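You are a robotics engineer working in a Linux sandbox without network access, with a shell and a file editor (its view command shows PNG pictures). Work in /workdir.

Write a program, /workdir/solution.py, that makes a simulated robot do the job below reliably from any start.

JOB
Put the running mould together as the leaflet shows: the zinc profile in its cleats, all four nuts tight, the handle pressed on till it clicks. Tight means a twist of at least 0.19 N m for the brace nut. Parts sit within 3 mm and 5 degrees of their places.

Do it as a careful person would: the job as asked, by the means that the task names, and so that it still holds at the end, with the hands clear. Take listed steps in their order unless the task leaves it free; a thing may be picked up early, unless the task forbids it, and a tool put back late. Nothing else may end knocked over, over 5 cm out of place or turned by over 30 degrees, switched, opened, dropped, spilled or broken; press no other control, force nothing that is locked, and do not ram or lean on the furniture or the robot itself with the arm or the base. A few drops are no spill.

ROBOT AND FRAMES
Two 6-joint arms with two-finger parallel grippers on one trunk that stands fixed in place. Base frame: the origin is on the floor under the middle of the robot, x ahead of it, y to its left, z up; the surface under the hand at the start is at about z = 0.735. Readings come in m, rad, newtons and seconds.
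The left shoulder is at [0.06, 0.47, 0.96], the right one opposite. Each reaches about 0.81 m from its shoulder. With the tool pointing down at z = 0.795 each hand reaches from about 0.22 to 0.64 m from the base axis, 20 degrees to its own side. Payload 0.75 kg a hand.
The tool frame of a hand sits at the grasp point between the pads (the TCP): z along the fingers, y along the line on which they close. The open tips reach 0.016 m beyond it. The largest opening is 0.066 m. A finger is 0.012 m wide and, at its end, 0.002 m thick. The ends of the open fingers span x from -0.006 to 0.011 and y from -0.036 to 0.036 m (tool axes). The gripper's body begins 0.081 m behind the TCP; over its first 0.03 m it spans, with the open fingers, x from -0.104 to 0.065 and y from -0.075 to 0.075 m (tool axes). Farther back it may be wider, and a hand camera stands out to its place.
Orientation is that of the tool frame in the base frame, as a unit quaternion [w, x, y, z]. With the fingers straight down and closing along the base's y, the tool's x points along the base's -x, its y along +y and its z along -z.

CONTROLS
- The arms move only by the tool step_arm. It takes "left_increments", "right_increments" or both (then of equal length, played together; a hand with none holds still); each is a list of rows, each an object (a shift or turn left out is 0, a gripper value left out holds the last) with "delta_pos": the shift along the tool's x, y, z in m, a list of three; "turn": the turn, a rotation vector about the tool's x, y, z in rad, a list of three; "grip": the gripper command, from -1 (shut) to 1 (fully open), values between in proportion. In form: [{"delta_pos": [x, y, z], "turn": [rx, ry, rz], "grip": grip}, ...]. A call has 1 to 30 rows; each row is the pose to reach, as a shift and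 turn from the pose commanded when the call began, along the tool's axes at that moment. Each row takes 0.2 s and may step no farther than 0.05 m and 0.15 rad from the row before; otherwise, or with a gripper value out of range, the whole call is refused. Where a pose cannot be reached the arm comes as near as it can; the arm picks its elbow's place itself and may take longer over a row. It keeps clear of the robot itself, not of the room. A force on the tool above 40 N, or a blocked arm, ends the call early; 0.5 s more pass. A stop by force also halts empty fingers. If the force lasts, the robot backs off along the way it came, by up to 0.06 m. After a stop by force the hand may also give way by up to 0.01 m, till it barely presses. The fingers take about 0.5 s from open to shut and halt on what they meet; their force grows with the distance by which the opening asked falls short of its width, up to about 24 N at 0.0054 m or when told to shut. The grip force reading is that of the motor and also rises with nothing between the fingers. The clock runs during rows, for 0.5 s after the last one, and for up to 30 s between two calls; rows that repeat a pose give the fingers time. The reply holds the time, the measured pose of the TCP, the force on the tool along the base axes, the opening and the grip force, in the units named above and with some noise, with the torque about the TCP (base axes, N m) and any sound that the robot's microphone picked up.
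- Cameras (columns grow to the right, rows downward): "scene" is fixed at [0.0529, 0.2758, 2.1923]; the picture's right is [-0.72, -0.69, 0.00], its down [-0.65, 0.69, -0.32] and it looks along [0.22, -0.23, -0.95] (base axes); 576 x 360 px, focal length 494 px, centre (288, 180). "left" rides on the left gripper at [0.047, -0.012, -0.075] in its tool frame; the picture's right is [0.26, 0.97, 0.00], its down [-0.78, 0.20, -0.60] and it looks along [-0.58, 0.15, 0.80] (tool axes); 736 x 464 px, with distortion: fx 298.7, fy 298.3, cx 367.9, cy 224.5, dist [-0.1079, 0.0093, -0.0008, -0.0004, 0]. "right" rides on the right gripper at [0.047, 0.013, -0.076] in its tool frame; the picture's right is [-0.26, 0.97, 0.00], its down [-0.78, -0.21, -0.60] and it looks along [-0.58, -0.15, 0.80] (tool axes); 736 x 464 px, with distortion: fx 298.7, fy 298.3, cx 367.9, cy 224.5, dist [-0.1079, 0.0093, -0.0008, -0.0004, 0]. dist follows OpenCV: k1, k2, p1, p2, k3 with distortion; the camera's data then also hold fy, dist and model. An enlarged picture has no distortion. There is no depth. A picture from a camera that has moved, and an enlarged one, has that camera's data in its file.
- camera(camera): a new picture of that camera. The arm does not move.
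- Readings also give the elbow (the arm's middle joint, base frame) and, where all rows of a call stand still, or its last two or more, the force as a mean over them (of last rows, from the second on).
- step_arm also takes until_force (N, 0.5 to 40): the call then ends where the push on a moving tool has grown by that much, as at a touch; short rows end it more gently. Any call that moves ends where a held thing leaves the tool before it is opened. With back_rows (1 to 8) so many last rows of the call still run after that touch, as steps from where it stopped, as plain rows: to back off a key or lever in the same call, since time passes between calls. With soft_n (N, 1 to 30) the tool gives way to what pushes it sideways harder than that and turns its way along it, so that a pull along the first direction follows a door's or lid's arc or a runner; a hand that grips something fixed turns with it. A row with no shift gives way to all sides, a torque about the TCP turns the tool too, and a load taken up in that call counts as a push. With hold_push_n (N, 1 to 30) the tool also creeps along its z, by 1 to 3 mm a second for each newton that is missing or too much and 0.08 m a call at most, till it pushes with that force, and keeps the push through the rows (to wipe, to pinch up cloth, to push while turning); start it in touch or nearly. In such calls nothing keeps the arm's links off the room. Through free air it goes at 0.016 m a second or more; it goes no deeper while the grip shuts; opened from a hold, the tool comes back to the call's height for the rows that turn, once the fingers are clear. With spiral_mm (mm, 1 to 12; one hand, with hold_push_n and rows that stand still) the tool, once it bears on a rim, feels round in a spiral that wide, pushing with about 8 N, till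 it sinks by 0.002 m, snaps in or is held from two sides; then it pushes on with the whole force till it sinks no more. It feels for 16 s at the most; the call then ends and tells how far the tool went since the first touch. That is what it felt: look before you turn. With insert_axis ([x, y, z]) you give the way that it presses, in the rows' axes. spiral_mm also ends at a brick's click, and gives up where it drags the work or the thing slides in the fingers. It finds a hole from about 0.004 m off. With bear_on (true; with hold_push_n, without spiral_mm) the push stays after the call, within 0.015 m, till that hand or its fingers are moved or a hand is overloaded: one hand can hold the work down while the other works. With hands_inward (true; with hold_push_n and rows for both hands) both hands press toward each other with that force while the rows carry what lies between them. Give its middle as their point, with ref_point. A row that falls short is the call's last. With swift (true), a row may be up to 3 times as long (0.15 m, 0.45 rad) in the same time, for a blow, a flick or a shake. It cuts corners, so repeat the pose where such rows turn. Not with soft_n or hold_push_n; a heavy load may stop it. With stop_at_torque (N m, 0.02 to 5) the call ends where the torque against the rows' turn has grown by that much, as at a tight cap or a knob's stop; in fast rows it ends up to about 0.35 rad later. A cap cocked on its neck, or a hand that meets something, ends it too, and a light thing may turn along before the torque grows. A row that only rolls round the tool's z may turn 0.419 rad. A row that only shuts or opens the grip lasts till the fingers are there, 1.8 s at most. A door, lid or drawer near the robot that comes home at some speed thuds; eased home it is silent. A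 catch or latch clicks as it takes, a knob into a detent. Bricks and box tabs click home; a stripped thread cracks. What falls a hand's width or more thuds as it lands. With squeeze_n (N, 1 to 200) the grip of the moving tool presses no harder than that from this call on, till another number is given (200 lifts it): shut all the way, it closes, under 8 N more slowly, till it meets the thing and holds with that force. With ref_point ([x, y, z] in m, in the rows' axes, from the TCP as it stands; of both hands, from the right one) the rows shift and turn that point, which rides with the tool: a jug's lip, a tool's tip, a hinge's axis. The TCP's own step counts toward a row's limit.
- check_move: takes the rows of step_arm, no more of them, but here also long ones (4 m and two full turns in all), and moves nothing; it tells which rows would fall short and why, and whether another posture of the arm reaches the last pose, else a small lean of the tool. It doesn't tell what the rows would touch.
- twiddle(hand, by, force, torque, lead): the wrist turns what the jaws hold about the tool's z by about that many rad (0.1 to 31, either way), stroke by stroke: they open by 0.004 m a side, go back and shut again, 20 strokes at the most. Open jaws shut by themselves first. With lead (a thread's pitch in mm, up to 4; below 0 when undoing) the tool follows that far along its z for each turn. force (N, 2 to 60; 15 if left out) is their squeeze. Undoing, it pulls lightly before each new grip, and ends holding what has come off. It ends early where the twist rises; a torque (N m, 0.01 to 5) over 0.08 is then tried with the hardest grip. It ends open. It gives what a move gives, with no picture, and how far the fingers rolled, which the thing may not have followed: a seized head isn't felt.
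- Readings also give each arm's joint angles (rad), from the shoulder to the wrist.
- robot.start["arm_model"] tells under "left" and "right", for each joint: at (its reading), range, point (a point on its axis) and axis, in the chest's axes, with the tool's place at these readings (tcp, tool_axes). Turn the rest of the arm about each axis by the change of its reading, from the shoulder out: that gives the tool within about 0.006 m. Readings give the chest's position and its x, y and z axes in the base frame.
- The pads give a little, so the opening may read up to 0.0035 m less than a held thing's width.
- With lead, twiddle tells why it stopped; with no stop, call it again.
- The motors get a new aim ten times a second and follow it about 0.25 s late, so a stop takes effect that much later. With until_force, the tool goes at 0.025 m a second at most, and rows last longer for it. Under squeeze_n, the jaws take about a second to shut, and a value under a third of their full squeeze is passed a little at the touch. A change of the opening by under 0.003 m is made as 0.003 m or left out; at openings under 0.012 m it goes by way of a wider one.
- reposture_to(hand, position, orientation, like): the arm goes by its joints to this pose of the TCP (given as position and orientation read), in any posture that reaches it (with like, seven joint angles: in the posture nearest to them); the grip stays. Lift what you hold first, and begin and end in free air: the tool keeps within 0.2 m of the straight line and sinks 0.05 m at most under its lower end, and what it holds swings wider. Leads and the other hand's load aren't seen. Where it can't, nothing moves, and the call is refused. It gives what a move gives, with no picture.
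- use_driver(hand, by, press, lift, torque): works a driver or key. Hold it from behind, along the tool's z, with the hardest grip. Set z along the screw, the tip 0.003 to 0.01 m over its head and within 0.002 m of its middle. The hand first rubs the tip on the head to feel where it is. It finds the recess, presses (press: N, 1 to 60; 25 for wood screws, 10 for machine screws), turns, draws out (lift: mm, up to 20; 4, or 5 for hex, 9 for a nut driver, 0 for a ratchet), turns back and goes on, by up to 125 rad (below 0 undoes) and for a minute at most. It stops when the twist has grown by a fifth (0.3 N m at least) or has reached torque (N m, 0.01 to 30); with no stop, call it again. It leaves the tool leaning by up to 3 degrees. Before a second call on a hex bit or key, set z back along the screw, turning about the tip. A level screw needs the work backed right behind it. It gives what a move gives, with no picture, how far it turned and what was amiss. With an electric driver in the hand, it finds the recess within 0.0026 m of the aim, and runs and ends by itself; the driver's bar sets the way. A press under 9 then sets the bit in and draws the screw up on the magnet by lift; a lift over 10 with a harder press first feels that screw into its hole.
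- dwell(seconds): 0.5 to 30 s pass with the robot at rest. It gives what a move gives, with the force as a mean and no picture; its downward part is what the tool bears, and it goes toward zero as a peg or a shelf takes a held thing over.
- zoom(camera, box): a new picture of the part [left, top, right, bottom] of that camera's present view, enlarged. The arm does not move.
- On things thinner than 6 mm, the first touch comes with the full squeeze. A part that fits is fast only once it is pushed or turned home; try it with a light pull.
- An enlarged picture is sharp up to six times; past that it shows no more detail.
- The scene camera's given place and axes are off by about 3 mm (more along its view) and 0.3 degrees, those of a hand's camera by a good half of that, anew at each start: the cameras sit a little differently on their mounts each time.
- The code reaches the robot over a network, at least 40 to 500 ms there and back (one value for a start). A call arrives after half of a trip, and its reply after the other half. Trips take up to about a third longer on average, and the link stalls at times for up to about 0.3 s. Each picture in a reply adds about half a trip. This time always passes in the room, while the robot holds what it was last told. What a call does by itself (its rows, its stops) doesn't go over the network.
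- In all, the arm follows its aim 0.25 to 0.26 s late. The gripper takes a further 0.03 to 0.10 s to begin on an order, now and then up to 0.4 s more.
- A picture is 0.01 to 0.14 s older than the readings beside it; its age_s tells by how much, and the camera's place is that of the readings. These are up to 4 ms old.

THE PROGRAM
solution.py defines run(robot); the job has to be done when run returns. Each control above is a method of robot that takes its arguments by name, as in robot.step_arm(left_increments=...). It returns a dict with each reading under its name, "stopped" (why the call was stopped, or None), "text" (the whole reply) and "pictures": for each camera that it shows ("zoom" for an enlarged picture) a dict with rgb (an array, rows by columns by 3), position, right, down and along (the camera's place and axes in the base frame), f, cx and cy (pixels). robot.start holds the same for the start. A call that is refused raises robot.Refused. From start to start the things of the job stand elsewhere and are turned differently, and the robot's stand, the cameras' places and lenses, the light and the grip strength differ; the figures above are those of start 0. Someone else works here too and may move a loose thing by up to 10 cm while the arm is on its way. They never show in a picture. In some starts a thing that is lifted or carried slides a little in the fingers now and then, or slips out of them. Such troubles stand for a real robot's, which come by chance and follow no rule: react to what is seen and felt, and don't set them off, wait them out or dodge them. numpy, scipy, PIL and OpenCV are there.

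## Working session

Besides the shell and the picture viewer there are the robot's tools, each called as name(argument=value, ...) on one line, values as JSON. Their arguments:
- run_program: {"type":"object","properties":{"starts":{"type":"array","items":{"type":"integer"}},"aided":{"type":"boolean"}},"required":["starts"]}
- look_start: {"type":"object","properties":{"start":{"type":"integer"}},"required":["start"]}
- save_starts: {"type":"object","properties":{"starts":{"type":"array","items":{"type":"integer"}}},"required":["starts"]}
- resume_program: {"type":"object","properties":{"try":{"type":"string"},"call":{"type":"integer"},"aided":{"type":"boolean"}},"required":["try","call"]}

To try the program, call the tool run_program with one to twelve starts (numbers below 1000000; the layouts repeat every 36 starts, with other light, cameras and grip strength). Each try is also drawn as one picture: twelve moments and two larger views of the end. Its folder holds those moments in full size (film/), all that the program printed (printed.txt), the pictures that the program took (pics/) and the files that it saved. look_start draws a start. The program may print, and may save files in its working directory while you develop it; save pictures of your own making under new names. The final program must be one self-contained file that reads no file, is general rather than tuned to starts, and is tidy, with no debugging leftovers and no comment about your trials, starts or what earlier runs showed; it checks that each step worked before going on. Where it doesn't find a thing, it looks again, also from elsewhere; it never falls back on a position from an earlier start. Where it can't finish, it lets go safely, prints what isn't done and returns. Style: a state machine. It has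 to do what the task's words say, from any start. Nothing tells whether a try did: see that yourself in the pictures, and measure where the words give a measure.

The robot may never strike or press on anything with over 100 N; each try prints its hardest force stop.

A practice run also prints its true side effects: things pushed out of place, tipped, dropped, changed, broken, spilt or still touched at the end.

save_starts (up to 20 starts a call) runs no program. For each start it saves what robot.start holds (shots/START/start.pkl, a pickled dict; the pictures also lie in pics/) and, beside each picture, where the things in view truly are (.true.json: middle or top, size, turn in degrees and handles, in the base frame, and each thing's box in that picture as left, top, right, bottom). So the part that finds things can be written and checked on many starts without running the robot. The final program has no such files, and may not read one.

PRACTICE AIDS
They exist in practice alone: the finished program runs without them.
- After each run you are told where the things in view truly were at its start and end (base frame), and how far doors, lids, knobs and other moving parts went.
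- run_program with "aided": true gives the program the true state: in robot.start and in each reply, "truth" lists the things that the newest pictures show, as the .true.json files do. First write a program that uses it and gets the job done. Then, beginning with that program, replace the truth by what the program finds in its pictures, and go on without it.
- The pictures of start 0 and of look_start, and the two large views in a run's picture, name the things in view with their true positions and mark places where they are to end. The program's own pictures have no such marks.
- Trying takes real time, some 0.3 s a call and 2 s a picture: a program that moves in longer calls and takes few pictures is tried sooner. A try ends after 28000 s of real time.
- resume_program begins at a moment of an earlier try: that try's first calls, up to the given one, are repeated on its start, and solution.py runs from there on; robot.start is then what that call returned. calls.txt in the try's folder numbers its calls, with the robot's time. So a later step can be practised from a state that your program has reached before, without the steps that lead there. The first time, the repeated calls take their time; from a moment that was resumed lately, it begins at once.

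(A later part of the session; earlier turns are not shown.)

```bash
cd /workdir && cat src/h_plans.py src/i_hands.py
```

```text
# ---------------------------------------------------------------- the leaflet

class Step:
    """A step of the leaflet, in mm: the part's keys go down onto anchors, which lie on the slipper or the stock.

    The part first meets its seat 'lead' above it, is safely in 'bite' lower, and is let go 'stop' above it.
    It comes down 'bias' to the side, along the seat's x, where a wall is to guide it in.
    """

    def __init__(self, name, part, keys, anchors, lead, bite=4, stop=0, bias=0):
        self.name, self.part, self.keys = name, part, np.array(keys) * MM
        self.bases, self.anchors = [base for base, *_ in anchors], np.array([point for _, *point in anchors]) * MM
        self.lead, self.bite, self.stop, self.bias = np.array([lead, bite, stop, bias]) * MM
        self.turns = np.arange(0, 360, 15 if len(keys) == 1 else 180 if 'brace' in part else 360) * DEG

    def seats(self, slipper, stock=None):
        """The poses that the part may end in, for one or many poses of the mould."""
        frames = {'slipper': slipper, 'stock': slipper if stock is None else stock}
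        anchors = np.array([carry(frames[base], point) for base, point in zip(self.bases, self.anchors)])
        way, own = anchors[-1] - anchors[0], self.keys[-1] - self.keys[0]
        turn = np.arctan2(way[..., 1], way[..., 0]) - np.arctan2(own[1], own[0])
        return shift(anchors.mean(0))[..., None, :, :] @ spin(Z, np.add.outer(turn, self.turns)) @ shift(-self.keys.mean(0))


def leaflet_steps():
    near, far, middle, end = ('slipper', -100, 0), ('slipper', 100, 0), ('stock', 0, -100), ('stock', 0, -158)
    bore_ = [(0, 0, 0)]
    steps = [Step('the stock in the slipper\'s groove', 'stock', [(0, 26, 13), (0, -26, 13)],
                  [('slipper', 0, 26, 13), ('slipper', 0, -26, 13)], 10),
             Step('the zinc profile in its cleats', 'zinc', [(0, 60, 0), (0, -60, 0)],
                  [('stock', -10.6, -40, 4), ('stock', -10.6, -160, 4)], 80, bite=7, stop=18, bias=-1.2)]
    steps += [Step('a pillar on the slipper\'s %s stud' % name, 'pillar', bore_, [stud_ + (23.6,)], 82)
              for name, stud_ in (('far', far), ('near', near))]
    steps += [Step('the %s on its studs' % name, name, [(half, 0, 0), (-half, 0, 0)], [a + (84.3,), b + (84.3,)], 21.3)
              for name, half, a, b in (('long brace', 93.5, near, end), ('short brace', 70.7, far, middle))]
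    steps += [Step('a tight nut on the %s stud' % name, 'nut', bore_, [stud_ + (94.3,)], 11.3, bite=3, stop=6.3)
              for name, stud_ in (('far', far), ('near', near), ('middle', middle), ('end', end))]
    return steps + [Step('the handle pressed on its peg', 'handle', bore_, [('stock', 0, 5.5, 84)], 12, bite=3, stop=5)]


# ---------------------------------------------------------------- grasps and plans

# For each kind of part: its width between the pads, and the points that they may close on, the best first.
HOLDS = {'slipper': (50, [(55, 0, 12), (-55, 0, 12), (70, 0, 12), (-70, 0, 12)]),
         'stock': (18, [(0, -64, 68), (0, -76, 68)]),
         'zinc': (2, [(0, -17, 73), (0, 17, 73), (0, -25, 73), (0, 25, 73)]),
         'brace': (22.4, [(0, 0, 5), (15, 0, 5), (-15, 0, 5)]),
         'pillar': (22, [(0, 0, 46), (0, 0, 15), (0, 0, 30.5)]),
         'nut': (25.5, [(0, 0, 10.5)]),
         'handle': (30.7, [(0, 0, 30)])}
DRAG_HOLD = [(0, 26, 72)]
RIGHTS_ITSELF = {'nut': 20 * DEG, 'pillar': 6 * DEG, 'handle': 9 * DEG}
PADS = np.array([(2.5, 0, 9), (2.5, 0, 12.5)]) * MM
LEEWAY = 8 * MM
MOULD = np.array([(x, y, z) for z in (0, 111) for x, y in
                  ((-125, -25), (-125, 25), (-17, 42), (17, 42), (125, 25), (125, -25), (17, -182), (-17, -182))]) * MM
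Plan = namedtuple('Plan', 'cost arm grasp goal index part purpose')


def span(part):
    return HOLDS[part.kind][0] * MM


def grasps(part, steepest=np.pi, holds=None):
    """Poses of the tool in the part's frame that close level, and the cost of each."""
    points, up = np.array(holds or HOLDS[part.kind][1]) * MM, part.world[2, :3]
    if not part.round:
        bearings = np.array([90, -90] if part.kind in ('stock', 'zinc') else [0, 180]) * DEG
    elif abs(up[2]) > np.cos(10 * DEG):
        bearings = np.arange(0, 360, 15) * DEG
    else:
        bearings = np.arctan2(up[1], up[0]) + np.array([0, 180]) * DEG
    pitches = np.arange(-180, 180, 7.5) * DEG
    point, pad, bearing, pitch = combinations(range(len(points)), range(len(PADS)), bearings, pitches[np.abs(pitches) <= steepest])
    G = shift(points[point.astype(int)]) @ attitude(bearing, pitch) @ shift(-PADS[pad.astype(int)])
    downward = G[:, :3, 2] @ up < -0.2
    return G[downward], (0.1 * point + 0.15 * pad)[downward]


def envelope(places):
    """A body that holds the finished mould at all these places."""
    return [Solid(carry(np.array(places), MOULD).reshape(-1, 3) / MM, 'wood', True)], pose()


class Planner:
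    """Chooses where the mould stands, what is moved next, by which arm and in which grasp."""

    def __init__(self, rig, scene, space, eyes):
        self.rig, self.scene, self.space, self.eyes = rig, scene, space, eyes
        self.board, self.slipper, self.stock = (scene.named(name) for name in ('board', 'slipper', 'stock'))

    @staticmethod
    def strain(arm, T, rise):
        """The cost of working at these poses of the tool and up to rise above them; infinite beyond reach."""
        low = arm.joints_for(T)
        high = arm.joints_for(shift(rise * Z) @ T, low)
        margin, slant = np.minimum(arm.margin(low), arm.margin(high)), angle_between(T[..., :3, 2], -Z)
        stretch = np.maximum(1.25 - high[..., 2], 0)
        return np.where(margin > 0.02, 2 * np.maximum(0.2 - margin, 0) + 2.5 * stretch ** 2 + slant + slant ** 2, np.inf)

    def ease(self, arm, points, tilts=(0, 15, 30, 42)):
        """The strain of reaching out to these points with each of the tilts."""
        radial = np.arctan2(*(points - arm.shoulder).T[1::-1])
        return self.strain(arm, shift(points) @ attitude(radial, np.array(tilts)[:, None] * DEG), 0.025)

    def squeeze(self, arm, T, width, obstacles):
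        """The cost of the room that the hand has at these poses of the tool; infinite if there is too little."""
        room = self.space.room(arm, arm.joints_for(T), width, obstacles)
        return np.where(room > 1.2 * MM, 120 * np.maximum(5 * MM - room, 0), np.inf)

    def picks(self, arm, part, ghosts=(), holds=None):
        """The grasps by which the arm can pick the part up, and their costs."""
        G, cost = grasps(part, holds=holds)
        cost = cost + self.strain(arm, part.world @ G, 0.035)
        some = np.argsort(cost)[:min(np.isfinite(cost).sum(), 400)]
        G, cost = G[some], cost[some]
        cost += self.squeeze(arm, part.world @ G, min(span(part) + 2 * LEEWAY, OPEN), self.space.obstacles() + list(ghosts))
        return G[np.isfinite(cost)], cost[np.isfinite(cost)]

    def landing(self, arm, part, G, cost, goals, rise, purpose, obstacles):
        """The best of the goals for the part, together with the best of the grasps, or None."""
        T = goals @ G[:, None]
        cost = cost + self.strain(arm, T, rise)
        order = np.argsort(cost, axis=None)[:min(np.isfinite(cost).sum(), 1500)]
        best = None
        for first in range(0, len(order), 30):
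            rows, columns = np.unravel_index(order[first:first + 30], cost.shape)
            if best and cost[rows[0], columns[0]] > best.cost - 0.05:
                break
            total = cost[rows, columns] + self.squeeze(arm, T[rows, columns], span(part) + 10 * MM, obstacles)
            k = total.argmin()
            if total[k] < (best.cost if best else np.inf):
                best = Plan(total[k], arm, G[rows[k]], goals[columns[k]], columns[k], part, purpose)
        return best

    def carriage(self, part, goals, rise, purpose, ghosts=(), holds=None):
        """The best plan that takes the part to one of the goals in one go, or None."""
        plans, obstacles = [], self.space.obstacles([part] + [other for other in self.scene.parts if holds and other.step])
        for arm in self.rig.arms:
            G, cost = self.picks(arm, part, ghosts, holds)
            if len(G):
                plans.append(self.landing(arm, part, G, cost[:, None], goals, rise, purpose, obstacles))
        return min(filter(None, plans), key=lambda plan: plan.cost, default=None)

    def fitting(self, part, step, mould=None, ghosts=()):
        """The best plan that takes the part straight to its seat."""
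        seats = step.seats(self.slipper.world, self.stock.world) if mould is None else step.seats(mould)
        return self.carriage(part, shift(step.stop * Z) @ seats, step.lead - step.stop + 0.01, 'fit', ghosts)

    def effort(self, step, places):
        """The least strain of doing the step with the mould at each of these places."""
        part, seats = self.scene.named(step.part), step.seats(places)
        if part.round:
            tops = seats[:, 0, :3, 3] + (part.corners[:, 2].max() + step.stop) * Z
            return np.min([self.ease(arm, tops, [0])[0] for arm in self.rig.arms], 0)
        G, cost = grasps(part, 46 * DEG)
        G, efforts = G[cost == 0], [np.full(len(places), np.inf if part.known else 0)]
        for arm in self.rig.arms:
            first = self.strain(arm, part.world @ G, 0.035)
            some = np.isfinite(first)
            if some.any():
                efforts.append((first[some] + self.strain(arm, seats[:, :, None] @ G[some], step.lead + 0.01)).min((1, 2)))
        return np.min(efforts, 0)

    def stations(self, steps):
        """Where the mould is to stand for each of the steps, so that all are in easy reach with few moves.

        The bare slipper can be lifted to any place; once the stock is in, the mould is only slid along the board.
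        """
        bare, here = self.stock.step is None, carry(inv(self.board.world), self.slipper.place)
        x, y = combinations(np.r_[here[0], np.arange(-0.07, 0.06, 0.02)[:7 * bare]], np.r_[here[1], np.arange(-0.2, 0.225, 0.015)])
        places = pose((self.board if bare else self.slipper).world[:3, :3], carry(self.board.world, np.c_[x, y, 0 * x]))
        places[0] = self.slipper.world
        loose = [part for part in self.scene.parts if part.known and part.step is None and part not in (self.board, self.slipper)]
        fixed = [(self.board.solids[2:], self.board.world)] + [part.body for part in loose if not part.round]

        def room(points):
            return gaps(carry(inv(places), points), [envelope([pose()])])

        overhang = (np.abs(carry(inv(self.board.world) @ places, MOULD)[..., :2]) - BOARD_HALF).max((1, 2))
        crowding = np.where((room(np.concatenate([carry(T, skin(solids, 25)) for solids, T in fixed])) > 6 * MM) & (overhang < 0.03), 0, np.inf)
        crowding += sum(0.5 * (room(part.centre[None]) < 0.025) for part in loose if part.round)

        def moves(part, holds, usable):
            G, cost = grasps(part, 46 * DEG, holds)
            G = G[(cost == 0) & usable(G)]
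            strains = np.concatenate([self.strain(arm, places @ G[:, None], 0.03) for arm in self.rig.arms])
            return crowding + 0.5 * np.min(strains[:, :, None] + strains[:, None], 0)

        slides = np.where(x[:, None] == x, 2 + moves(self.stock, DRAG_HOLD, lambda G: G[:, 1, 2] < 0.2), np.inf)
        np.fill_diagonal(slides, 0)
        value, choices = np.zeros(len(places)), []
        for step in reversed(steps):
            transit = slides
            if step.part == 'stock':
                transit = 0.5 + moves(self.slipper, None, lambda G: G[:, 2, 2] < 0)
                np.fill_diagonal(transit, crowding)
            total = transit + value + np.minimum(self.effort(step, places), 50)
            value, choices = total.min(1), [total.argmin(1)] + choices
        return [places[k] for k in itertools.accumulate(choices, lambda k, choice: choice[k], initial=0)][1:]

    def ferry(self, part, uses, ghosts, keep_off):
        """A plan that stands the part on a free spot from which it can be fitted, or at least picked up again."""
        spots = carry(self.board.world, combinations(np.arange(-0.16, 0.17, 0.02), np.arange(-0.43, 0.44, 0.02), [0]).T)
        obstacles = self.space.obstacles([part])
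        spots = spots[gaps(spots[:, None] + 5 * MM * Z, [(self.board.solids[2:], self.board.world), keep_off]
                           + [body for body in obstacles if body[0] is not self.board.solids]) > 0.035]
        reach = {arm: self.ease(arm, spots + 0.02 * Z) for arm in self.rig.arms}
        seats = np.array([step.seats(mould)[0, :3, 3] + (step.lead + 0.02) * Z for step, mould in uses])
        onward = np.min([(reach[arm][:, :, None] + self.ease(arm, seats)[:, None]).min(0) for arm in self.rig.arms], 0)
        onward = np.minimum(onward, 6).mean(1) + 2 * np.maximum(0.12 - gaps(spots[:, None], ghosts, far=0.12), 0) / 0.12
        picks = {arm: self.picks(arm, part) for arm in self.rig.arms}
        start, fallback = (part.parent, part.local), None
        for _ in range(6):
            plans = [self.staging(arm, part, *picks[arm], spots, onward, reach[arm].min(0), obstacles) for arm in self.rig.arms]
            plan = min(filter(None, plans), key=lambda plan: plan.cost, default=None)
            if plan is None:
                break
            part.parent, part.local = None, self.eyes.settled(part, plan.goal)
            direct = any(self.fitting(part, step, mould, ghosts) for step, mould in uses)
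            if not fallback and any(len(self.picks(arm, part, ghosts)[0]) for arm in self.rig.arms):
                fallback = plan
            part.parent, part.local = start
            if direct:
                return plan
            onward[norm(spots - plan.goal[:3, 3]) < 0.05] = np.inf
        return fallback

    def staging(self, arm, part, G, cost, spots, onward, reach, obstacles):
        """The arm's best plan for setting the part down on one of the spots, as nearly upright as it can."""
        some = np.argsort(onward + reach)[:np.isfinite(onward + reach).sum()]
        some = np.r_[some[:10], some[10::len(some) // 12 + 1]]
        if not len(G) or not len(some):
            return None
        order = np.argsort(cost)
        kinds = np.unique(np.c_[G[order, 2, :], np.abs(G[order, 2, 0])].round(3), axis=0, return_index=True)[1]
        G, cost = G[order[np.sort(kinds)[:40]]], cost[order[np.sort(kinds)[:40]]]
        up, tilts = part.world[2, :3], [0]
        if part.round and up[2] < np.cos(10 * DEG):
            tilts = [0, RIGHTS_ITSELF[part.kind] / 2, RIGHTS_ITSELF[part.kind]] + [np.pi / 2, 1.8] * int(up[2] < -0.4)
        spot, turn, tilt = combinations(some, np.arange(0, 360, 20) * DEG, tilts)
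        spot = spot.astype(int)
        goals = shift(spots[spot]) @ spin(Z, turn) @ spin(unit(np.cross(up, Z) + 1e-9 * X), tilt) @ shift(-part.middle)
        cost = cost[:, None] + onward[spot] + 1.5 * tilt
        return self.landing(arm, part, G, cost, self.eyes.rested(part, goals), 0.025, 'ferry', obstacles)

    def next_move(self, steps):
        """The plan for what has to be moved next to get on with the first of these steps, or None."""
        stations, bare = self.stations(steps), self.stock.step is None
        sweep = envelope(stations + [self.slipper.world] * (not bare))
        loose = [part for part in self.scene.parts if part.known and part.step is None and part.round]

        def ferry(part, urgent=False):
            uses = [(step, mould) for step, mould in zip(steps, stations) if step.part == part.name]
            ghosts = [envelope([mould for _, mould in uses])]
            in_the_way = gaps(carry(part.world, part.corners)[None], [sweep])[0] < 8 * MM
            if part.ferried < 4 and (urgent or in_the_way or not any(len(self.picks(arm, part, ghosts)[0]) for arm in self.rig.arms)):
                return self.ferry(part, uses[:1] if urgent else uses, ghosts, sweep)
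            return None

        moved = np.any(stations[0] != self.slipper.world)
        plan = next(filter(None, map(ferry, loose)), None) if bare or moved else None
        if plan is None and moved:
            goal = stations[0] if bare else shift(stations[0][:3, 3] - self.slipper.place) @ self.stock.world
            plan = (self.carriage(self.slipper, goal[None], 0.025, 'ferry') if bare else
                    self.carriage(self.stock, goal[None], 0.025, 'slide', holds=DRAG_HOLD))
        if plan:
            return plan
        parts = [part for part in self.scene.parts if part.name == steps[0].part and part.known and part.step is None]
        plan = min(filter(None, (self.fitting(part, steps[0]) for part in parts)), key=lambda plan: plan.cost, default=None)
        if plan:
            return plan
        plan = min(filter(None, (ferry(part, True) for part in parts if part in loose)), key=lambda plan: plan.cost, default=None)
        blockers = sorted((other for other in loose if other not in parts),
                          key=lambda other: min([norm(other.centre - part.centre) for part in parts] or [0]))
        return plan or next(filter(None, (ferry(other, True) for other in blockers[:2] if parts)), None)


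# ---------------------------------------------------------------- picking and placing

SLIP = sigmas((1, 0.1, 1), (0.15, 1.5, 0.15))
FLAT = sigmas((1, 1, 0.02), (0.01, 0.01, 0.6))


class Hands:
    """Picks parts up and puts them down, watching them all the way."""

    def __init__(self, rig, scene, space, eyes):
        self.rig, self.scene, self.space, self.eyes = rig, scene, space, eyes

    def hover(self, arm, T, rise, width=None):
        self.space.travel(arm, self.space.raised(arm, arm.joints_for(T), rise), width)

    def pick(self, part, plan):
        arm, grasp, width = plan.arm, plan.grasp, min(span(part) + 2 * LEEWAY + 4 * MM, OPEN)
        self.hover(arm, part.world @ grasp, 0.06, width)
        part.loosen(FLAT)
        self.eyes.look(arm)
        arm.glide(shift(0.027 * Z) @ part.world @ grasp)
        self.eyes.look(arm)
        arm.glide(shift(3 * MM * Z) @ part.world @ grasp)
        arm.settle(part.world @ grasp, PADS[0], 0.8 * MM, 5)
        arm.grip(0)
        self.take(arm, part)
        arm.glide(shift(0.04 * Z) @ arm.tool)
        self.eyes.look(arm)

    def take(self, arm, part):
        """Ties the part to the hand, whose pads have centred and squared it."""
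        local = inv(arm.tool) @ part.world
        across = local[:3, 2] if part.round else local[:3, 0 if part.kind in ('stock', 'zinc') else 1]
        squared = unit(across * (1, 0, 1) if part.round else across * Y)
        local = shift(PADS[0]) @ pose(rotation(np.cross(across, squared))) @ shift(-PADS[0]) @ local
        nearest = carry(inv(local), PADS[0]) * (Z if part.round else (0, 1, 1) if part.kind in ('stock', 'zinc') else (1, 0, 1))
        part.attach(arm.hand, shift(-carry(local, nearest)[1] * Y) @ local, sigmas((0.5, 0.6, 0.5), 0.4))
        part.loosen(SLIP, PADS[0])
        arm.load = part

    def release(self, arm, base, spread, rise=0.06):
        part, arm.load = arm.load, None
        part.attach(base, inv(base.world) @ part.world, spread)
        arm.grip(span(part) + 10 * MM)
        arm.glide(shift(rise * Z) @ arm.tool)


class Fitting:
    """Brings a held part onto its seat in small steps, while the other hand's camera watches from the side."""

    def __init__(self, hands, arm, joint, seat):
        self.hands, self.eyes, self.arm, self.joint, self.seat = hands, hands.eyes, arm, joint, seat
        self.part, self.spotter = arm.load, None
        self.keys = np.array(joint.keys) * MM

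    @property
    def home(self):
        return self.joint.base.world @ self.seat

    @property
    def mouth(self):
        return carry(self.home, self.keys.mean(0)) + self.joint.lead * Z

    @property
    def point(self):
        return carry(self.part.local, self.keys.mean(0))

    def misses(self):
        """Where the part's leading points are, from where they are to end."""
        return carry(self.part.world, self.keys) - carry(self.home, self.keys)

    def height(self):
        return self.misses()[:, 2].max()

    def tool_for(self, height, aside=(0, 0)):
        return self.home @ shift((*aside, height)) @ inv(self.part.local)

    def watch(self, shaken=1.0):
        """Looks anew at the part and its seat, both of which may have given way."""
        self.part.loosen(shaken * SLIP, PADS[0])
        self.joint.base.loosen(shaken * sigmas(0.15, 0.2))
        self.joint.root.loosen(shaken * 0.5 * FLAT)
        if self.spotter:
            self.eyes.look(self.spotter, self.mouth, norm(self.keys - self.keys.mean(0)).max() + 0.03)
        self.eyes.look(self.arm)

    def approach(self):
        self.hands.hover(self.arm, self.tool_for(self.joint.lead), 0.03)
        other = self.hands.rig.other(self.arm)
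        radial = np.arctan2(*(self.mouth - other.shoulder)[1::-1])
        bearing = 0 if self.joint.bearing is None else self.joint.bearing - radial
        q = self.eyes.viewpoint(other, self.mouth, 0.3, 65 * DEG, bearing, clear=0.025)
        if q is not None:
            self.hands.space.travel(other, q)
            self.eyes.look(other)
            self.spotter = other
        self.watch()

    def line_up(self):
        lead, bias = self.joint.lead, np.array(self.joint.bias) * MM
        self.arm.glide(self.tool_for(lead + 8 * MM, bias))
        self.watch(0.3)
        for _ in range(3):
            self.arm.settle(self.tool_for(lead + 3.5 * MM, bias), self.point, 0.5 * MM, 6)
            self.watch(0.1)
            if norm(self.misses()[:, :2] - self.home[:2, :2] @ bias).max() < 0.8 * MM:
                break

    def enter(self):
        """Steps down until the leading points are in. Where they rest on a rim, it feels around."""
        lead, bias, stuck = self.joint.lead, np.array(self.joint.bias) * MM, 0
        for _ in range(16):
            before = self.height()
            aside = bias if before > lead - 1.2 * MM else -0.5 * bias
            aside = aside + 0.45 * MM * np.sqrt(max(stuck - 1, 0)) * np.array([np.cos(2.4 * stuck), np.sin(2.4 * stuck)])
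            self.arm.edge(self.tool_for(self.misses()[:, 2].mean() - 2.2 * MM, aside), self.point, before > lead + 3 * MM)
            self.watch(0.5)
            if self.height() < lead - self.joint.bite:
                return True
            stuck += before - self.height() < 0.6 * MM and before < lead + 1.5 * MM
            if stuck > 7 or np.ptp(self.misses()[:, 2]) > 5 * MM:
                break
        return False

    def lower(self):
        for _ in range(8):
            self.arm.glide(self.tool_for(max(self.height() - 0.025, self.joint.stop - 1.5 * MM)))
            self.watch()
            if self.height() < self.joint.stop + 1.8 * MM:
                return True
        return False
```

```bash
cd /workdir && cat exp/dbg.py exp/e2.py exp/e6.py exp/e7.py exp/e8.py dry.py t2.py; cat d1.txt d2.txt
```

```text
# ======================= development hooks
import pickle, time
np.set_printoptions(precision=2, suppress=True, linewidth=170)
LOG = []
import builtins
_out = []
def print(*a, **k):
    if not _out: _out.append(open('log.txt', 'w'))
    builtins.print(*a, file=_out[0], flush=True)
class Tap:
    def __init__(s, robot):
        s.robot, s.start, s.Refused, s.n, s.truth = robot, robot.start, robot.Refused, 0, {}
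        s.note(robot.start); LOG.append(('start', {}, robot.start))
    def note(s, o):
        s.t = o.get('time', getattr(s, 't', 0))
        tr = o.get('truth')
        if tr: s.truth = tr
    def __getattr__(s, name):
        def f(**kw):
            o = getattr(s.robot, name)(**kw); s.n += 1; s.note(o)
            if RECORD: LOG.append((name, kw, o))
            if o.get('stopped'): print('   [%d] STOPPED %s: %s' % (s.n, name, o['stopped']))
            return o
        return f
RECORD = True
def overlay(pic, scene, name, only=None):
    im = (255 * (pic.rgb[:, :, ::-1] / 255.) ** .75).astype(np.uint8).copy()
    for part in scene.parts:
        if part.known and (only is None or part in only):
            o = Outline(pic, part.body, scene.bodies(pic, part), 500)
            if len(o):
                f, c = o.match(part.world, 3)
                for (u, v), ok in zip(o.place(part.world)[0], (np.abs(f) < 1.3) & (c > .5)):
                    im[int(round(v)), int(round(u))] = (0, 255, 0) if ok else (255, 0, 255)
    im = im[::-1, ::-1].copy()
    if name: cv2.imwrite(name, im, [cv2.IMWRITE_JPEG_QUALITY, 93])
    return im
_absorb = Scene.absorb
NPIC = [0]
DRAW = True
def absorb(self, picture, *a, **k):
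    t = time.process_time()
    r = _absorb(self, picture, *a, **k); NPIC[0] += 1
    print('   pic %d %s f%d %.1fs' % (NPIC[0], picture.arm.side[0], picture.focal[0], time.process_time() - t), ' '.join('%s:%.2f' % (p.name.replace(' ', '')[:7], s) for p, s in r.items() if s is not None))
    if DRAW: overlay(picture, self, 'o%03d.jpg' % NPIC[0])
    return r
Scene.absorb = absorb
def make(robot):
    scene = Scene()
    scene.add('board', 'board', board_shape())
    for name, kind, shape in (('slipper', 'slipper', slipper_shape()), ('stock', 'stock', stock_shape()), ('zinc', 'zinc', zinc_shape()),
                              ('long brace', 'brace', brace_shape(93.5)), ('short brace', 'brace', brace_shape(70.7)), ('leaflet', 'leaflet', leaflet_shape()),
                              ('pillar', 'pillar', pillar_shape()), ('pillar', 'pillar', pillar_shape()), ('handle', 'handle', handle_shape()),
                              *[('nut', 'nut', nut_shape()) for k in (1, 2, 3, 4)]):
        scene.add(name, kind, shape)
    rig = Rig(robot, scene); space = Space(rig, scene)
    return scene, rig, space, Eyes(rig, scene, space)
import os, sys, copy
def truth_of(robot, name):
    return [t for t in robot.truth if t['name'] == name] if isinstance(robot.truth, list) else []
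def checkpoint(tag, robot, *things):
    """state for resume_program"""
    rig = next(t for t in things if isinstance(t, Rig)); keep = rig.robot; rig.robot = None
    class P(pickle.Pickler):
        def persistent_id(s, o):
            if isinstance(o, type) and globals().get(o.__name__) is o and o.__module__ == Scene.__module__: return o.__name__
    for arm in rig.arms: arm.view.blurred = {}
    P(open('cp%d.pkl' % robot.n, 'wb')).dump(things); rig.robot = keep
    print('CHECKPOINT', tag, robot.n)
def restore(robot, run, n):
    class U(pickle.Unpickler):
        def persistent_load(s, name): return globals()[name]
    things = U(open('/workdir/runs/%s/cp%d.pkl' % (run, n), 'rb')).load()
    next(t for t in things if isinstance(t, Rig)).robot = robot; robot.n = n
    return things
_send = Arm.send
MOVES = []
def send(self, aims, *a, **k):
    q0, a0 = self.q.copy(), self.aim.copy()
    r = _send(self, aims, *a, **k)
    MOVES.append(dict(side=self.side, q0=q0, a0=a0, aims=np.array(aims), q=self.q.copy(), load=self.load and self.load.name, t=r['time'], force=self.force, moment=self.moment, stopped=r['stopped'], J=self.twists(self.reading[:3, 3])[:, self.span][:, :6], n=self.rig.robot.n))
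    return r
Arm.send = send
RECORD = False
def run(robot):
    robot = Tap(robot)
    scene, rig, space, eyes = make(robot)
    P = {p.name: p for p in scene.parts}
    try:
        pics = eyes.survey()
        for pic in (pics[2], pics[11], pics[0]):
            if eyes.slide_to_fit(P['leaflet'], pic, shift(eyes.board.place + (.24, 0, -.009)), .12, 15 * DEG): break
        spots, unseen = eyes.candidates(pics)
        for kind, spot in spots:
            part = next((p for p in scene.parts if p.kind == kind and not p.known), None)
            if part is None or eyes.colour_votes(pics, spot[None])[0][kind][0] < .1: continue
            arm = rig.left if spot[1] > 0 else rig.right
            space.travel(rig.other(arm), HOME)
            zs = []
            for slant, bearing in ((30, 35), (50, -25)):
                q = eyes.viewpoint(arm, spot, .22, slant * DEG, bearing * DEG, clear=.03)
                if q is None: continue
                space.travel(arm, q); eyes.look(arm)
                zs.append(rig.enlarge(arm, spot, .045).pin(eyes.board))
            print(part.name, len(zs), eyes.recognise(part, zs, spot), part.centre)
        for arm in rig.arms: space.travel(arm, HOME)
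        checkpoint('surveyed', robot, scene, rig, space, eyes)
        planner, hands = Planner(rig, scene, space), Hands(rig, scene, space, eyes)
        sl = P['slipper']
        goal = shift((-.04, .08, 0)) @ sl.world
        plan = planner.carriage(sl, goal[None], .03); print(plan)
        hands.pick(sl, plan); arm = plan.arm
        hands.hover(arm, goal @ inv(sl.local), .03); eyes.look(arm)
        arm.glide(shift(-.003 * Z) @ goal @ inv(sl.local)); print(offset(sl.world, goal) / sigmas(1, 1))
        hands.release(arm, eyes.board, sigmas((2, 2, 1), 1)); eyes.look(arm)
        space.travel(arm, HOME)
        checkpoint('moved', robot, scene, rig, space, eyes)
    finally:
        pickle.dump(MOVES, open('moves.pkl', 'wb'))
RECORD = False
Joint = namedtuple('Joint', 'base root seats lead keys bite stop bias bearing')
_watch = Fitting.watch
def watch(self, *a, **k):
    pre = self.misses(); _watch(self, *a, **k)
    print('  %-8s' % sys._getframe(1).f_code.co_name, self.hands.rig.robot.n, 'pic', NPIC[0], 'pre', pre.ravel() / MM, 'seen', self.misses().ravel() / MM, 'turn', offset(self.home, self.part.world)[3:] / DEG, 'q3 %.2f' % self.arm.q[2], 'f', self.arm.force)
Fitting.watch = watch
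def run(robot):
    robot = Tap(robot)
    scene, rig, space, eyes = restore(robot, RUN, CALL)
    for arm in rig.arms: arm.sag = SAG
    P = {p.name: p for p in scene.parts}
    planner, hands = Planner(rig, scene, space), Hands(rig, scene, space, eyes)
    sl, st = P['slipper'], P['stock']
    def step(part, j):
        print('=====', part.name)
        plan = planner.carriage(part, shift(j.stop * Z) @ j.base.world @ j.seats, j.lead - j.stop + .01); print(plan.cost, plan.arm.side, angle_between(plan.grasp[:3, 2], -Z) / DEG)
        hands.pick(part, plan); arm = plan.arm
        print('   width %.1f' % (arm.width / MM), 'vs plan', offset(inv(plan.grasp), part.local) / sigmas(1, 1))
        f = Fitting(hands, arm, j, inv(j.base.world) @ shift(-j.stop * Z) @ plan.goal)
        f.approach()
        for _ in range(4):
            f.line_up()
            if f.enter(): break
        else: raise Failed('no entry')
        if not f.lower(): raise Failed('not down')
        hands.release(arm, j.base, sigmas(1, 1))
        part.attach(j.base, f.seat, sigmas((1, 1, 3), 1))
        eyes.look(f.spotter, f.mouth, .08); print('   free', f.misses().ravel() / MM)
        for a in rig.arms[::1 if arm is rig.right else -1]: space.travel(a, HOME)
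        checkpoint(part.name, robot, scene, rig, space, eyes)
    def between(a, b):
        a, b = np.array(a) * MM, np.array(b) * MM
        return shift(np.r_[(a + b) / 2, .084]) @ spin(Z, np.arctan2(*(b - a)[::-1]) + np.array([0, np.pi]))
    SP = spin(Z, np.arange(24) * 15 * DEG)
    steps = [(P['zinc'], Joint(st, sl, shift(np.array([[-10.6, -100, 4]]) * MM), .080, [(0, 60, 0), (0, -60, 0)], .007, .018, (-1.2, 0), -45 * DEG)),
        (P['pillar 2'], Joint(sl, sl, shift((-.1, 0, .0236)) @ SP, .082, [(0, 0, 0)], .004, 0, (0, 0), None)),
        (P['pillar 1'], Joint(sl, sl, shift((.1, 0, .0236)) @ SP, .082, [(0, 0, 0)], .004, 0, (0, 0), None)),
        (P['long brace'], Joint(sl, sl, between((-100, 0), (0, -158)), .0216, [(93.5, 0, 0), (-93.5, 0, 0)], .004, 0, (0, 0), None)),
        (P['short brace'], Joint(sl, sl, between((100, 0), (0, -100)), .0216, [(70.7, 0, 0), (-70.7, 0, 0)], .004, 0, (0, 0), None))]
    try:
        for part, j in steps[FIRST:]: step(part, j)
    finally:
        pickle.dump(MOVES, open('moves.pkl', 'wb'))
RUN, CALL, FIRST = '018_start0', 199, 1
RECORD = False
Joint = namedtuple('Joint', 'base root seats lead keys bite stop bias bearing')
_watch = Fitting.watch
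def watch(self, *a, **k):
    pre = self.misses(); _watch(self, *a, **k)
    print('  %-8s' % sys._getframe(1).f_code.co_name, self.hands.rig.robot.n, 'pic', NPIC[0], 'pre', pre.ravel() / MM, 'seen', self.misses().ravel() / MM, 'turn', offset(self.home, self.part.world)[3:] / DEG, 'q3 %.2f' % self.arm.q[2], 'f', self.arm.force)
Fitting.watch = watch

def run(robot):
    robot = Tap(robot)
    scene, rig, space, eyes = restore(robot, '019_start0', 423)
    P = {p.name: p for p in scene.parts}
    planner, hands = Planner(rig, scene, space), Hands(rig, scene, space, eyes)
    sl, st = P['slipper'], P['stock']
    SP = spin(Z, np.arange(24) * 15 * DEG)
    part = min((p for p in scene.parts if p.kind == 'nut'), key=lambda p: norm(p.centre - (.335, .403, .75)))
    j = Joint(sl, sl, shift((-.1, 0, .0945)) @ SP, .011, [(0, 0, 0)], .002, 0, (0, 0), None)
    plan = planner.carriage(part, j.base.world @ j.seats, j.lead + .01, steepest=.01); print(plan.cost, plan.arm.side, angle_between(plan.grasp[:3, 2], -Z) / DEG)
    hands.pick(part, plan); arm = plan.arm
    print('   width %.1f' % (arm.width / MM), 'vs plan', offset(inv(plan.grasp), part.local) / sigmas(1, 1))
    f = Fitting(hands, arm, j, inv(j.base.world) @ plan.goal)
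    f.approach(); f.line_up(); print(f.enter())
    for k in range(4):
        arm.glide(f.tool_for(f.height() - 2 * MM)); f.watch()
    checkpoint('nut on', robot, scene, rig, space, eyes, hands, f)
    part.attach(sl, inv(sl.world) @ part.world, sigmas(.3, 1)); arm.load = None
    for k in range(5):
        r = rig.call('twiddle', hand=arm.side, by=12.57, lead=1.0, torque=.25)
        print(r['text'])
        part.loosen(sigmas((.3, .3, 2), 1)); sl.loosen(FLAT)
        eyes.look(f.spotter, f.mouth, .03); print('  nut', f.misses() / MM, 'tool', carry(inv(f.home), carry(arm.tool, (0, 0, .009))) / MM, 'q', arm.q, 'slipper', sl.place / MM, heading(sl.world) / DEG)
RECORD = False
Joint = namedtuple('Joint', 'base root seats lead keys bite stop bias bearing')
_watch = Fitting.watch
def watch(self, *a, **k):
    pre = self.misses(); _watch(self, *a, **k)
    print('  %-8s' % sys._getframe(1).f_code.co_name, self.hands.rig.robot.n, 'pic', NPIC[0], 'pre', pre.ravel() / MM, 'seen', self.misses().ravel() / MM, 'turn', offset(self.home, self.part.world)[3:] / DEG, 'q3 %.2f' % self.arm.q[2], 'f', self.arm.force)
Fitting.watch = watch

STIFFNESS = np.array([200, 200, 200, 10, 10, 10.])
def run(robot):
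    robot = Tap(robot)
    scene, rig, space, eyes, hands, f = restore(robot, '023_start0', 580)
    P = {p.name: p for p in scene.parts}
    sl = P['slipper']; arm = f.arm; part = f.part
    way = arm.axes[5, 2]
    def state(tag):
        print('   ', tag, 'q6 %.3f lag' % arm.q[5], (arm.q - arm.aim) * 1e3, 'm', arm.moment, 'f', arm.force, 'w %.1f' % (arm.width / MM), 'tool', carry(inv(f.home), carry(arm.tool, (0, 0, .009))) / MM, 'tilt', arm.tool[:2, 2] / DEG)
    def roll(to, width=None, step=.4, **k):
        n = int(np.ceil(abs(to - arm.aim[5]) / step))
        aims = np.tile(arm.aim, (n + 2, 1)); aims[:n, 5] = np.linspace(arm.aim[5], to, n + 1)[1:]; aims[n:, 5] = to
        r = arm.send(aims, width, **k); state('roll')
        if 'sound' in r['text']: print(r['text'])
        return r
    def show():
        part.loosen(sigmas((.3, .3, 1), 1)); sl.loosen(sigmas((3, 3, .02), (.01, .01, 3)), part.place)
        eyes.look(f.spotter); eyes.look(f.spotter, f.mouth, .04)
        print('  nut', f.misses() / MM, 'slipper', sl.place / MM, '%.2f' % (heading(sl.world) / DEG), robot.n, [(t['name'], t['yaw']) for t in robot.truth if t['name'] == 'slipper' or 'nut' in t['name'] and t['centre'][2] > .8])
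    def press(F):
        J = arm.twists(arm.tool[:3, 3])[:3, arm.span][:, :6]
        tau = J.T @ (0, 0, -F)
        aim = arm.q - arm.sag + tau / STIFFNESS + np.tanh(tau / .5) * FRICTION
        aim[[0, 3, 5]] = arm.aim[[0, 3, 5]]
        arm.send(arm.paced([aim], .02) + [aim] * 2); state('press %g' % F)
    def centre(z=.0105):
        goal = arm.tool.copy(); goal = nudged(goal, np.r_[np.zeros(3), np.cross(goal[:3, 2], -Z)]); goal[:3, 3] += carry(part.world, (0, 0, z)) - carry(goal, (0, 0, .009))
        return goal
    arm.grip(.04); arm.glide(shift(.04 * Z) @ arm.tool); arm.sync(); arm.sag = SAG; show(); eyes.look(arm)
    arm.glide(centre(.014)); arm.settle(centre(), np.array((0, 0, .009)), .5 * MM, 6)
    arm.grip(0); roll(arm.aim[5] + way * 1.4); show()
    checkpoint('close', robot, scene, rig, space, eyes, hands, f)
    for k in range(22):
        roll(arm.aim[5] + way * .06)
        ms = [arm.moment[2]]
        for _ in range(3): arm.send([arm.aim]); ms.append(arm.moment[2])
        eyes.look(f.spotter); print('  mz', ms, [(t['name'], t['yaw']) for t in robot.truth if t['name'] == 'slipper' or 'nut' in t['name'] and t['centre'][2] > .8])
# dry run of the planner on the true layouts: dry.py [starts]
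exec(open('/workdir/rp.py').read())
def layout(n, seed=0):
    rng=np.random.default_rng(n+100*seed); T={}
    for c in ['scene','left','right']:
        for t in json.load(open(f'/workdir/shots/{n}/pics/000_{c}.true.json'))['things']: T[(t['name'],tuple(t['centre']))]=t
    T=list(T.values())
    scene,rig,space,eyes=make(Fake(pickle.load(open(f'/workdir/shots/{n}/start.pkl','rb'))))
    b=next(t for t in T if 'board' in t['name'])['centre']
    eyes.board.attach(None,shift((b[0],b[1],.744)),sigmas(.1,.01)); eyes.board.known=True
    for name,(x,y,z,yaw) in START_PLACES.items():
        eyes.lay(scene.named(name),eyes.board.world@shift(np.array([x,y,z])*MM)@spin(Z,yaw*DEG),sigmas(.1,.1))
    eyes.lay(scene.named('leaflet'),shift(eyes.board.place+(.27,0,-.009)),sigmas(.1,.1))
    for t in T:
        kind={'brace nut':'nut','pillar':'pillar','red handle':'handle'}.get(t['name'])
        if kind:
            p=next(p for p in scene.parts if p.kind==kind and not p.known)
            a=rng.uniform(0,6.28)
            if 15<t['tilt']<60:
                rel=np.array(t['centre'][:2])-b[:2]; k=np.argmax(np.abs(rel)-BOARD_HALF); a=np.arctan2(*(np.eye(2)[k]*np.sign(rel[k]))[::-1])
            W=shift(t['centre'])@spin(Z,a)@spin(Y,t['tilt']*DEG)@shift(-p.middle)
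            eyes.lay(p,W if 15<t['tilt']<60 else eyes.rested(p,W),sigmas(.1,.1))
    for p in scene.parts:
        if not p.known: eyes.lay(p,eyes.board.world@shift((.05,-.36 if p.kind=='nut' else -.15,0)),sigmas(.1,.1))
    for arm in rig.arms: arm.q=HOME.copy(); arm.remainder=pose(); arm.correct(np.zeros(9))
    return scene,rig,space,eyes,b
def dry(n):
    scene,rig,space,eyes,b=layout(n); pl=Planner(rig,scene,space,eyes); steps=leaflet_steps(); out=[]; t0=time.time()
    for _ in range(40):
        if not steps: break
        plan=pl.next_move(steps)
        if plan is None: out.append('STUCK at '+steps[0].name+str([(p.name,(p.centre/MM).round(),round(p.world[2,2],1)) for p in scene.parts if p.name==steps[0].part and p.step is None])); break
        p=plan.part; tag='%s:%s%.1f'%(p.name.replace(' brace','')[:3],plan.arm.side[0],plan.cost)
        if plan.purpose=='fit':
            s=steps.pop(0); base=scene.named(s.bases[0]); p.attach(base,inv(base.world)@shift(-s.stop*Z)@plan.goal,sigmas(.1,.1)); p.step=s
            if p.kind in('nut','handle'): tag+='/%.1f'%pl.effort(s,pl.slipper.world[None])[0]
        elif plan.purpose=='slide':
            eyes.lay(pl.slipper,shift(plan.goal[:3,3]-p.place)@pl.slipper.world,sigmas(.1,.1)); tag='[SLIDE %s>%.0f]'%(tag,pl.slipper.place[1]/MM)
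        else:
            eyes.lay(p,eyes.settled(p,plan.goal),sigmas(.1,.1)); p.ferried+=1; tag='[%s>%.0f,%.0f]'%(tag,*p.place[:2]/MM)
        out.append(tag)
    print(n,b[:2],'%.0fs'%(time.time()-t0),' '.join(out),flush=True)
if __name__=='__main__':
    for n in sys.argv[1:]: dry(int(n))
from dry import *
scene,rig,space,eyes,b=layout(0); pl=Planner(rig,scene,space,eyes)
eyes.lay(pl.slipper,shift((.33,.09,.744)),sigmas(.1,.1)); steps=leaflet_steps()
for s in steps[:-1]:
    p=next(p for p in scene.parts if p.name==s.part and p.step is None); p.step=s; p.attach(None,s.seats(pl.slipper.world)[0],sigmas(.1,.1))
h=scene.named('handle'); arm=rig.right
G,c=grasps(h); T=h.world@G; q=arm.joints_for(T)
room=space.room(arm,np.nan_to_num(q),.047,space.obstacles())
k=np.flatnonzero((angle_between(G[:,:3,2],-Z)<80*DEG)&(c==0))
print(np.c_[angle_between(G[:,:3,2],-Z)/DEG,angle_between(T[:,:3,2],-Z)/DEG,q,room/MM][k])
S=shift(.005*Z)@steps[-1].seats(pl.slipper.world)
for i in k:
    if room[i]>.001 and arm.margin(q[i])>0:
        qq=arm.joints_for(S@G[i]); r=space.room(arm,np.nan_to_num(qq),.04,space.obstacles([h])); ok=arm.margin(qq)>0
        print(i,round(angle_between(G[i,:3,2],-Z)/DEG),ok.sum(),r[ok]/MM)
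0 [0.4, -0.04] 43s [sli:l0.9>330,90] sto:r0.3 zin:r0.2 pil:l0.1 pil:l0.7 lon:l0.0 sho:l0.1 nut:l0.2/0.1 nut:l0.1/0.0 nut:r0.2/0.1 nut:r0.4/0.0 han:r2.5/0.0
5 [0.55, 0.11] 119s [pil:l0.1>390,500] [pil:l0.1>550,520] [nut:l1.6>429,542] [sli:l0.9>480,105] [nut:r2.2>390,-40] [nut:r3.0>390,-100] [han:r8.3>391,-163] [han:l3.6>430,460] [nut:r2.2>390,-100] [nut:r2.2>390,-100] [nut:r2.2>390,-100] [nut:r1.2>390,-40] [nut:r1.2>390,-40] [nut:r1.2>390,-40] STUCK at the stock in the slipper's groove[('stock', array([ 636., -211.,  797.]), np.float64(1.0))]
33 [0.5, -0.09] 60s [han:r4.0>338,-398] [nut:r0.8>360,-340] sto:r0.6 zin:r0.4 pil:r4.5 pil:l0.9 lon:l2.6 [nut:l3.5>340,160] [nut:l3.5>340,160] [nut:l3.5>340,160] [nut:l3.5>340,160] STUCK at the short brace on its studs[('short brace', array([535., 210., 757.]), np.float64(1.0))]
3 [0.45, 0.11] 44s [nut:l2.5>510,280] [sli:l0.8>380,120] sto:r1.0 zin:r0.7 pil:l0.3 pil:l0.1 lon:l0.0 sho:l0.1 nut:l0.3/0.2 nut:l0.1/0.0 nut:r0.8/0.3 nut:l1.6/0.1 han:r2.5/0.0
```

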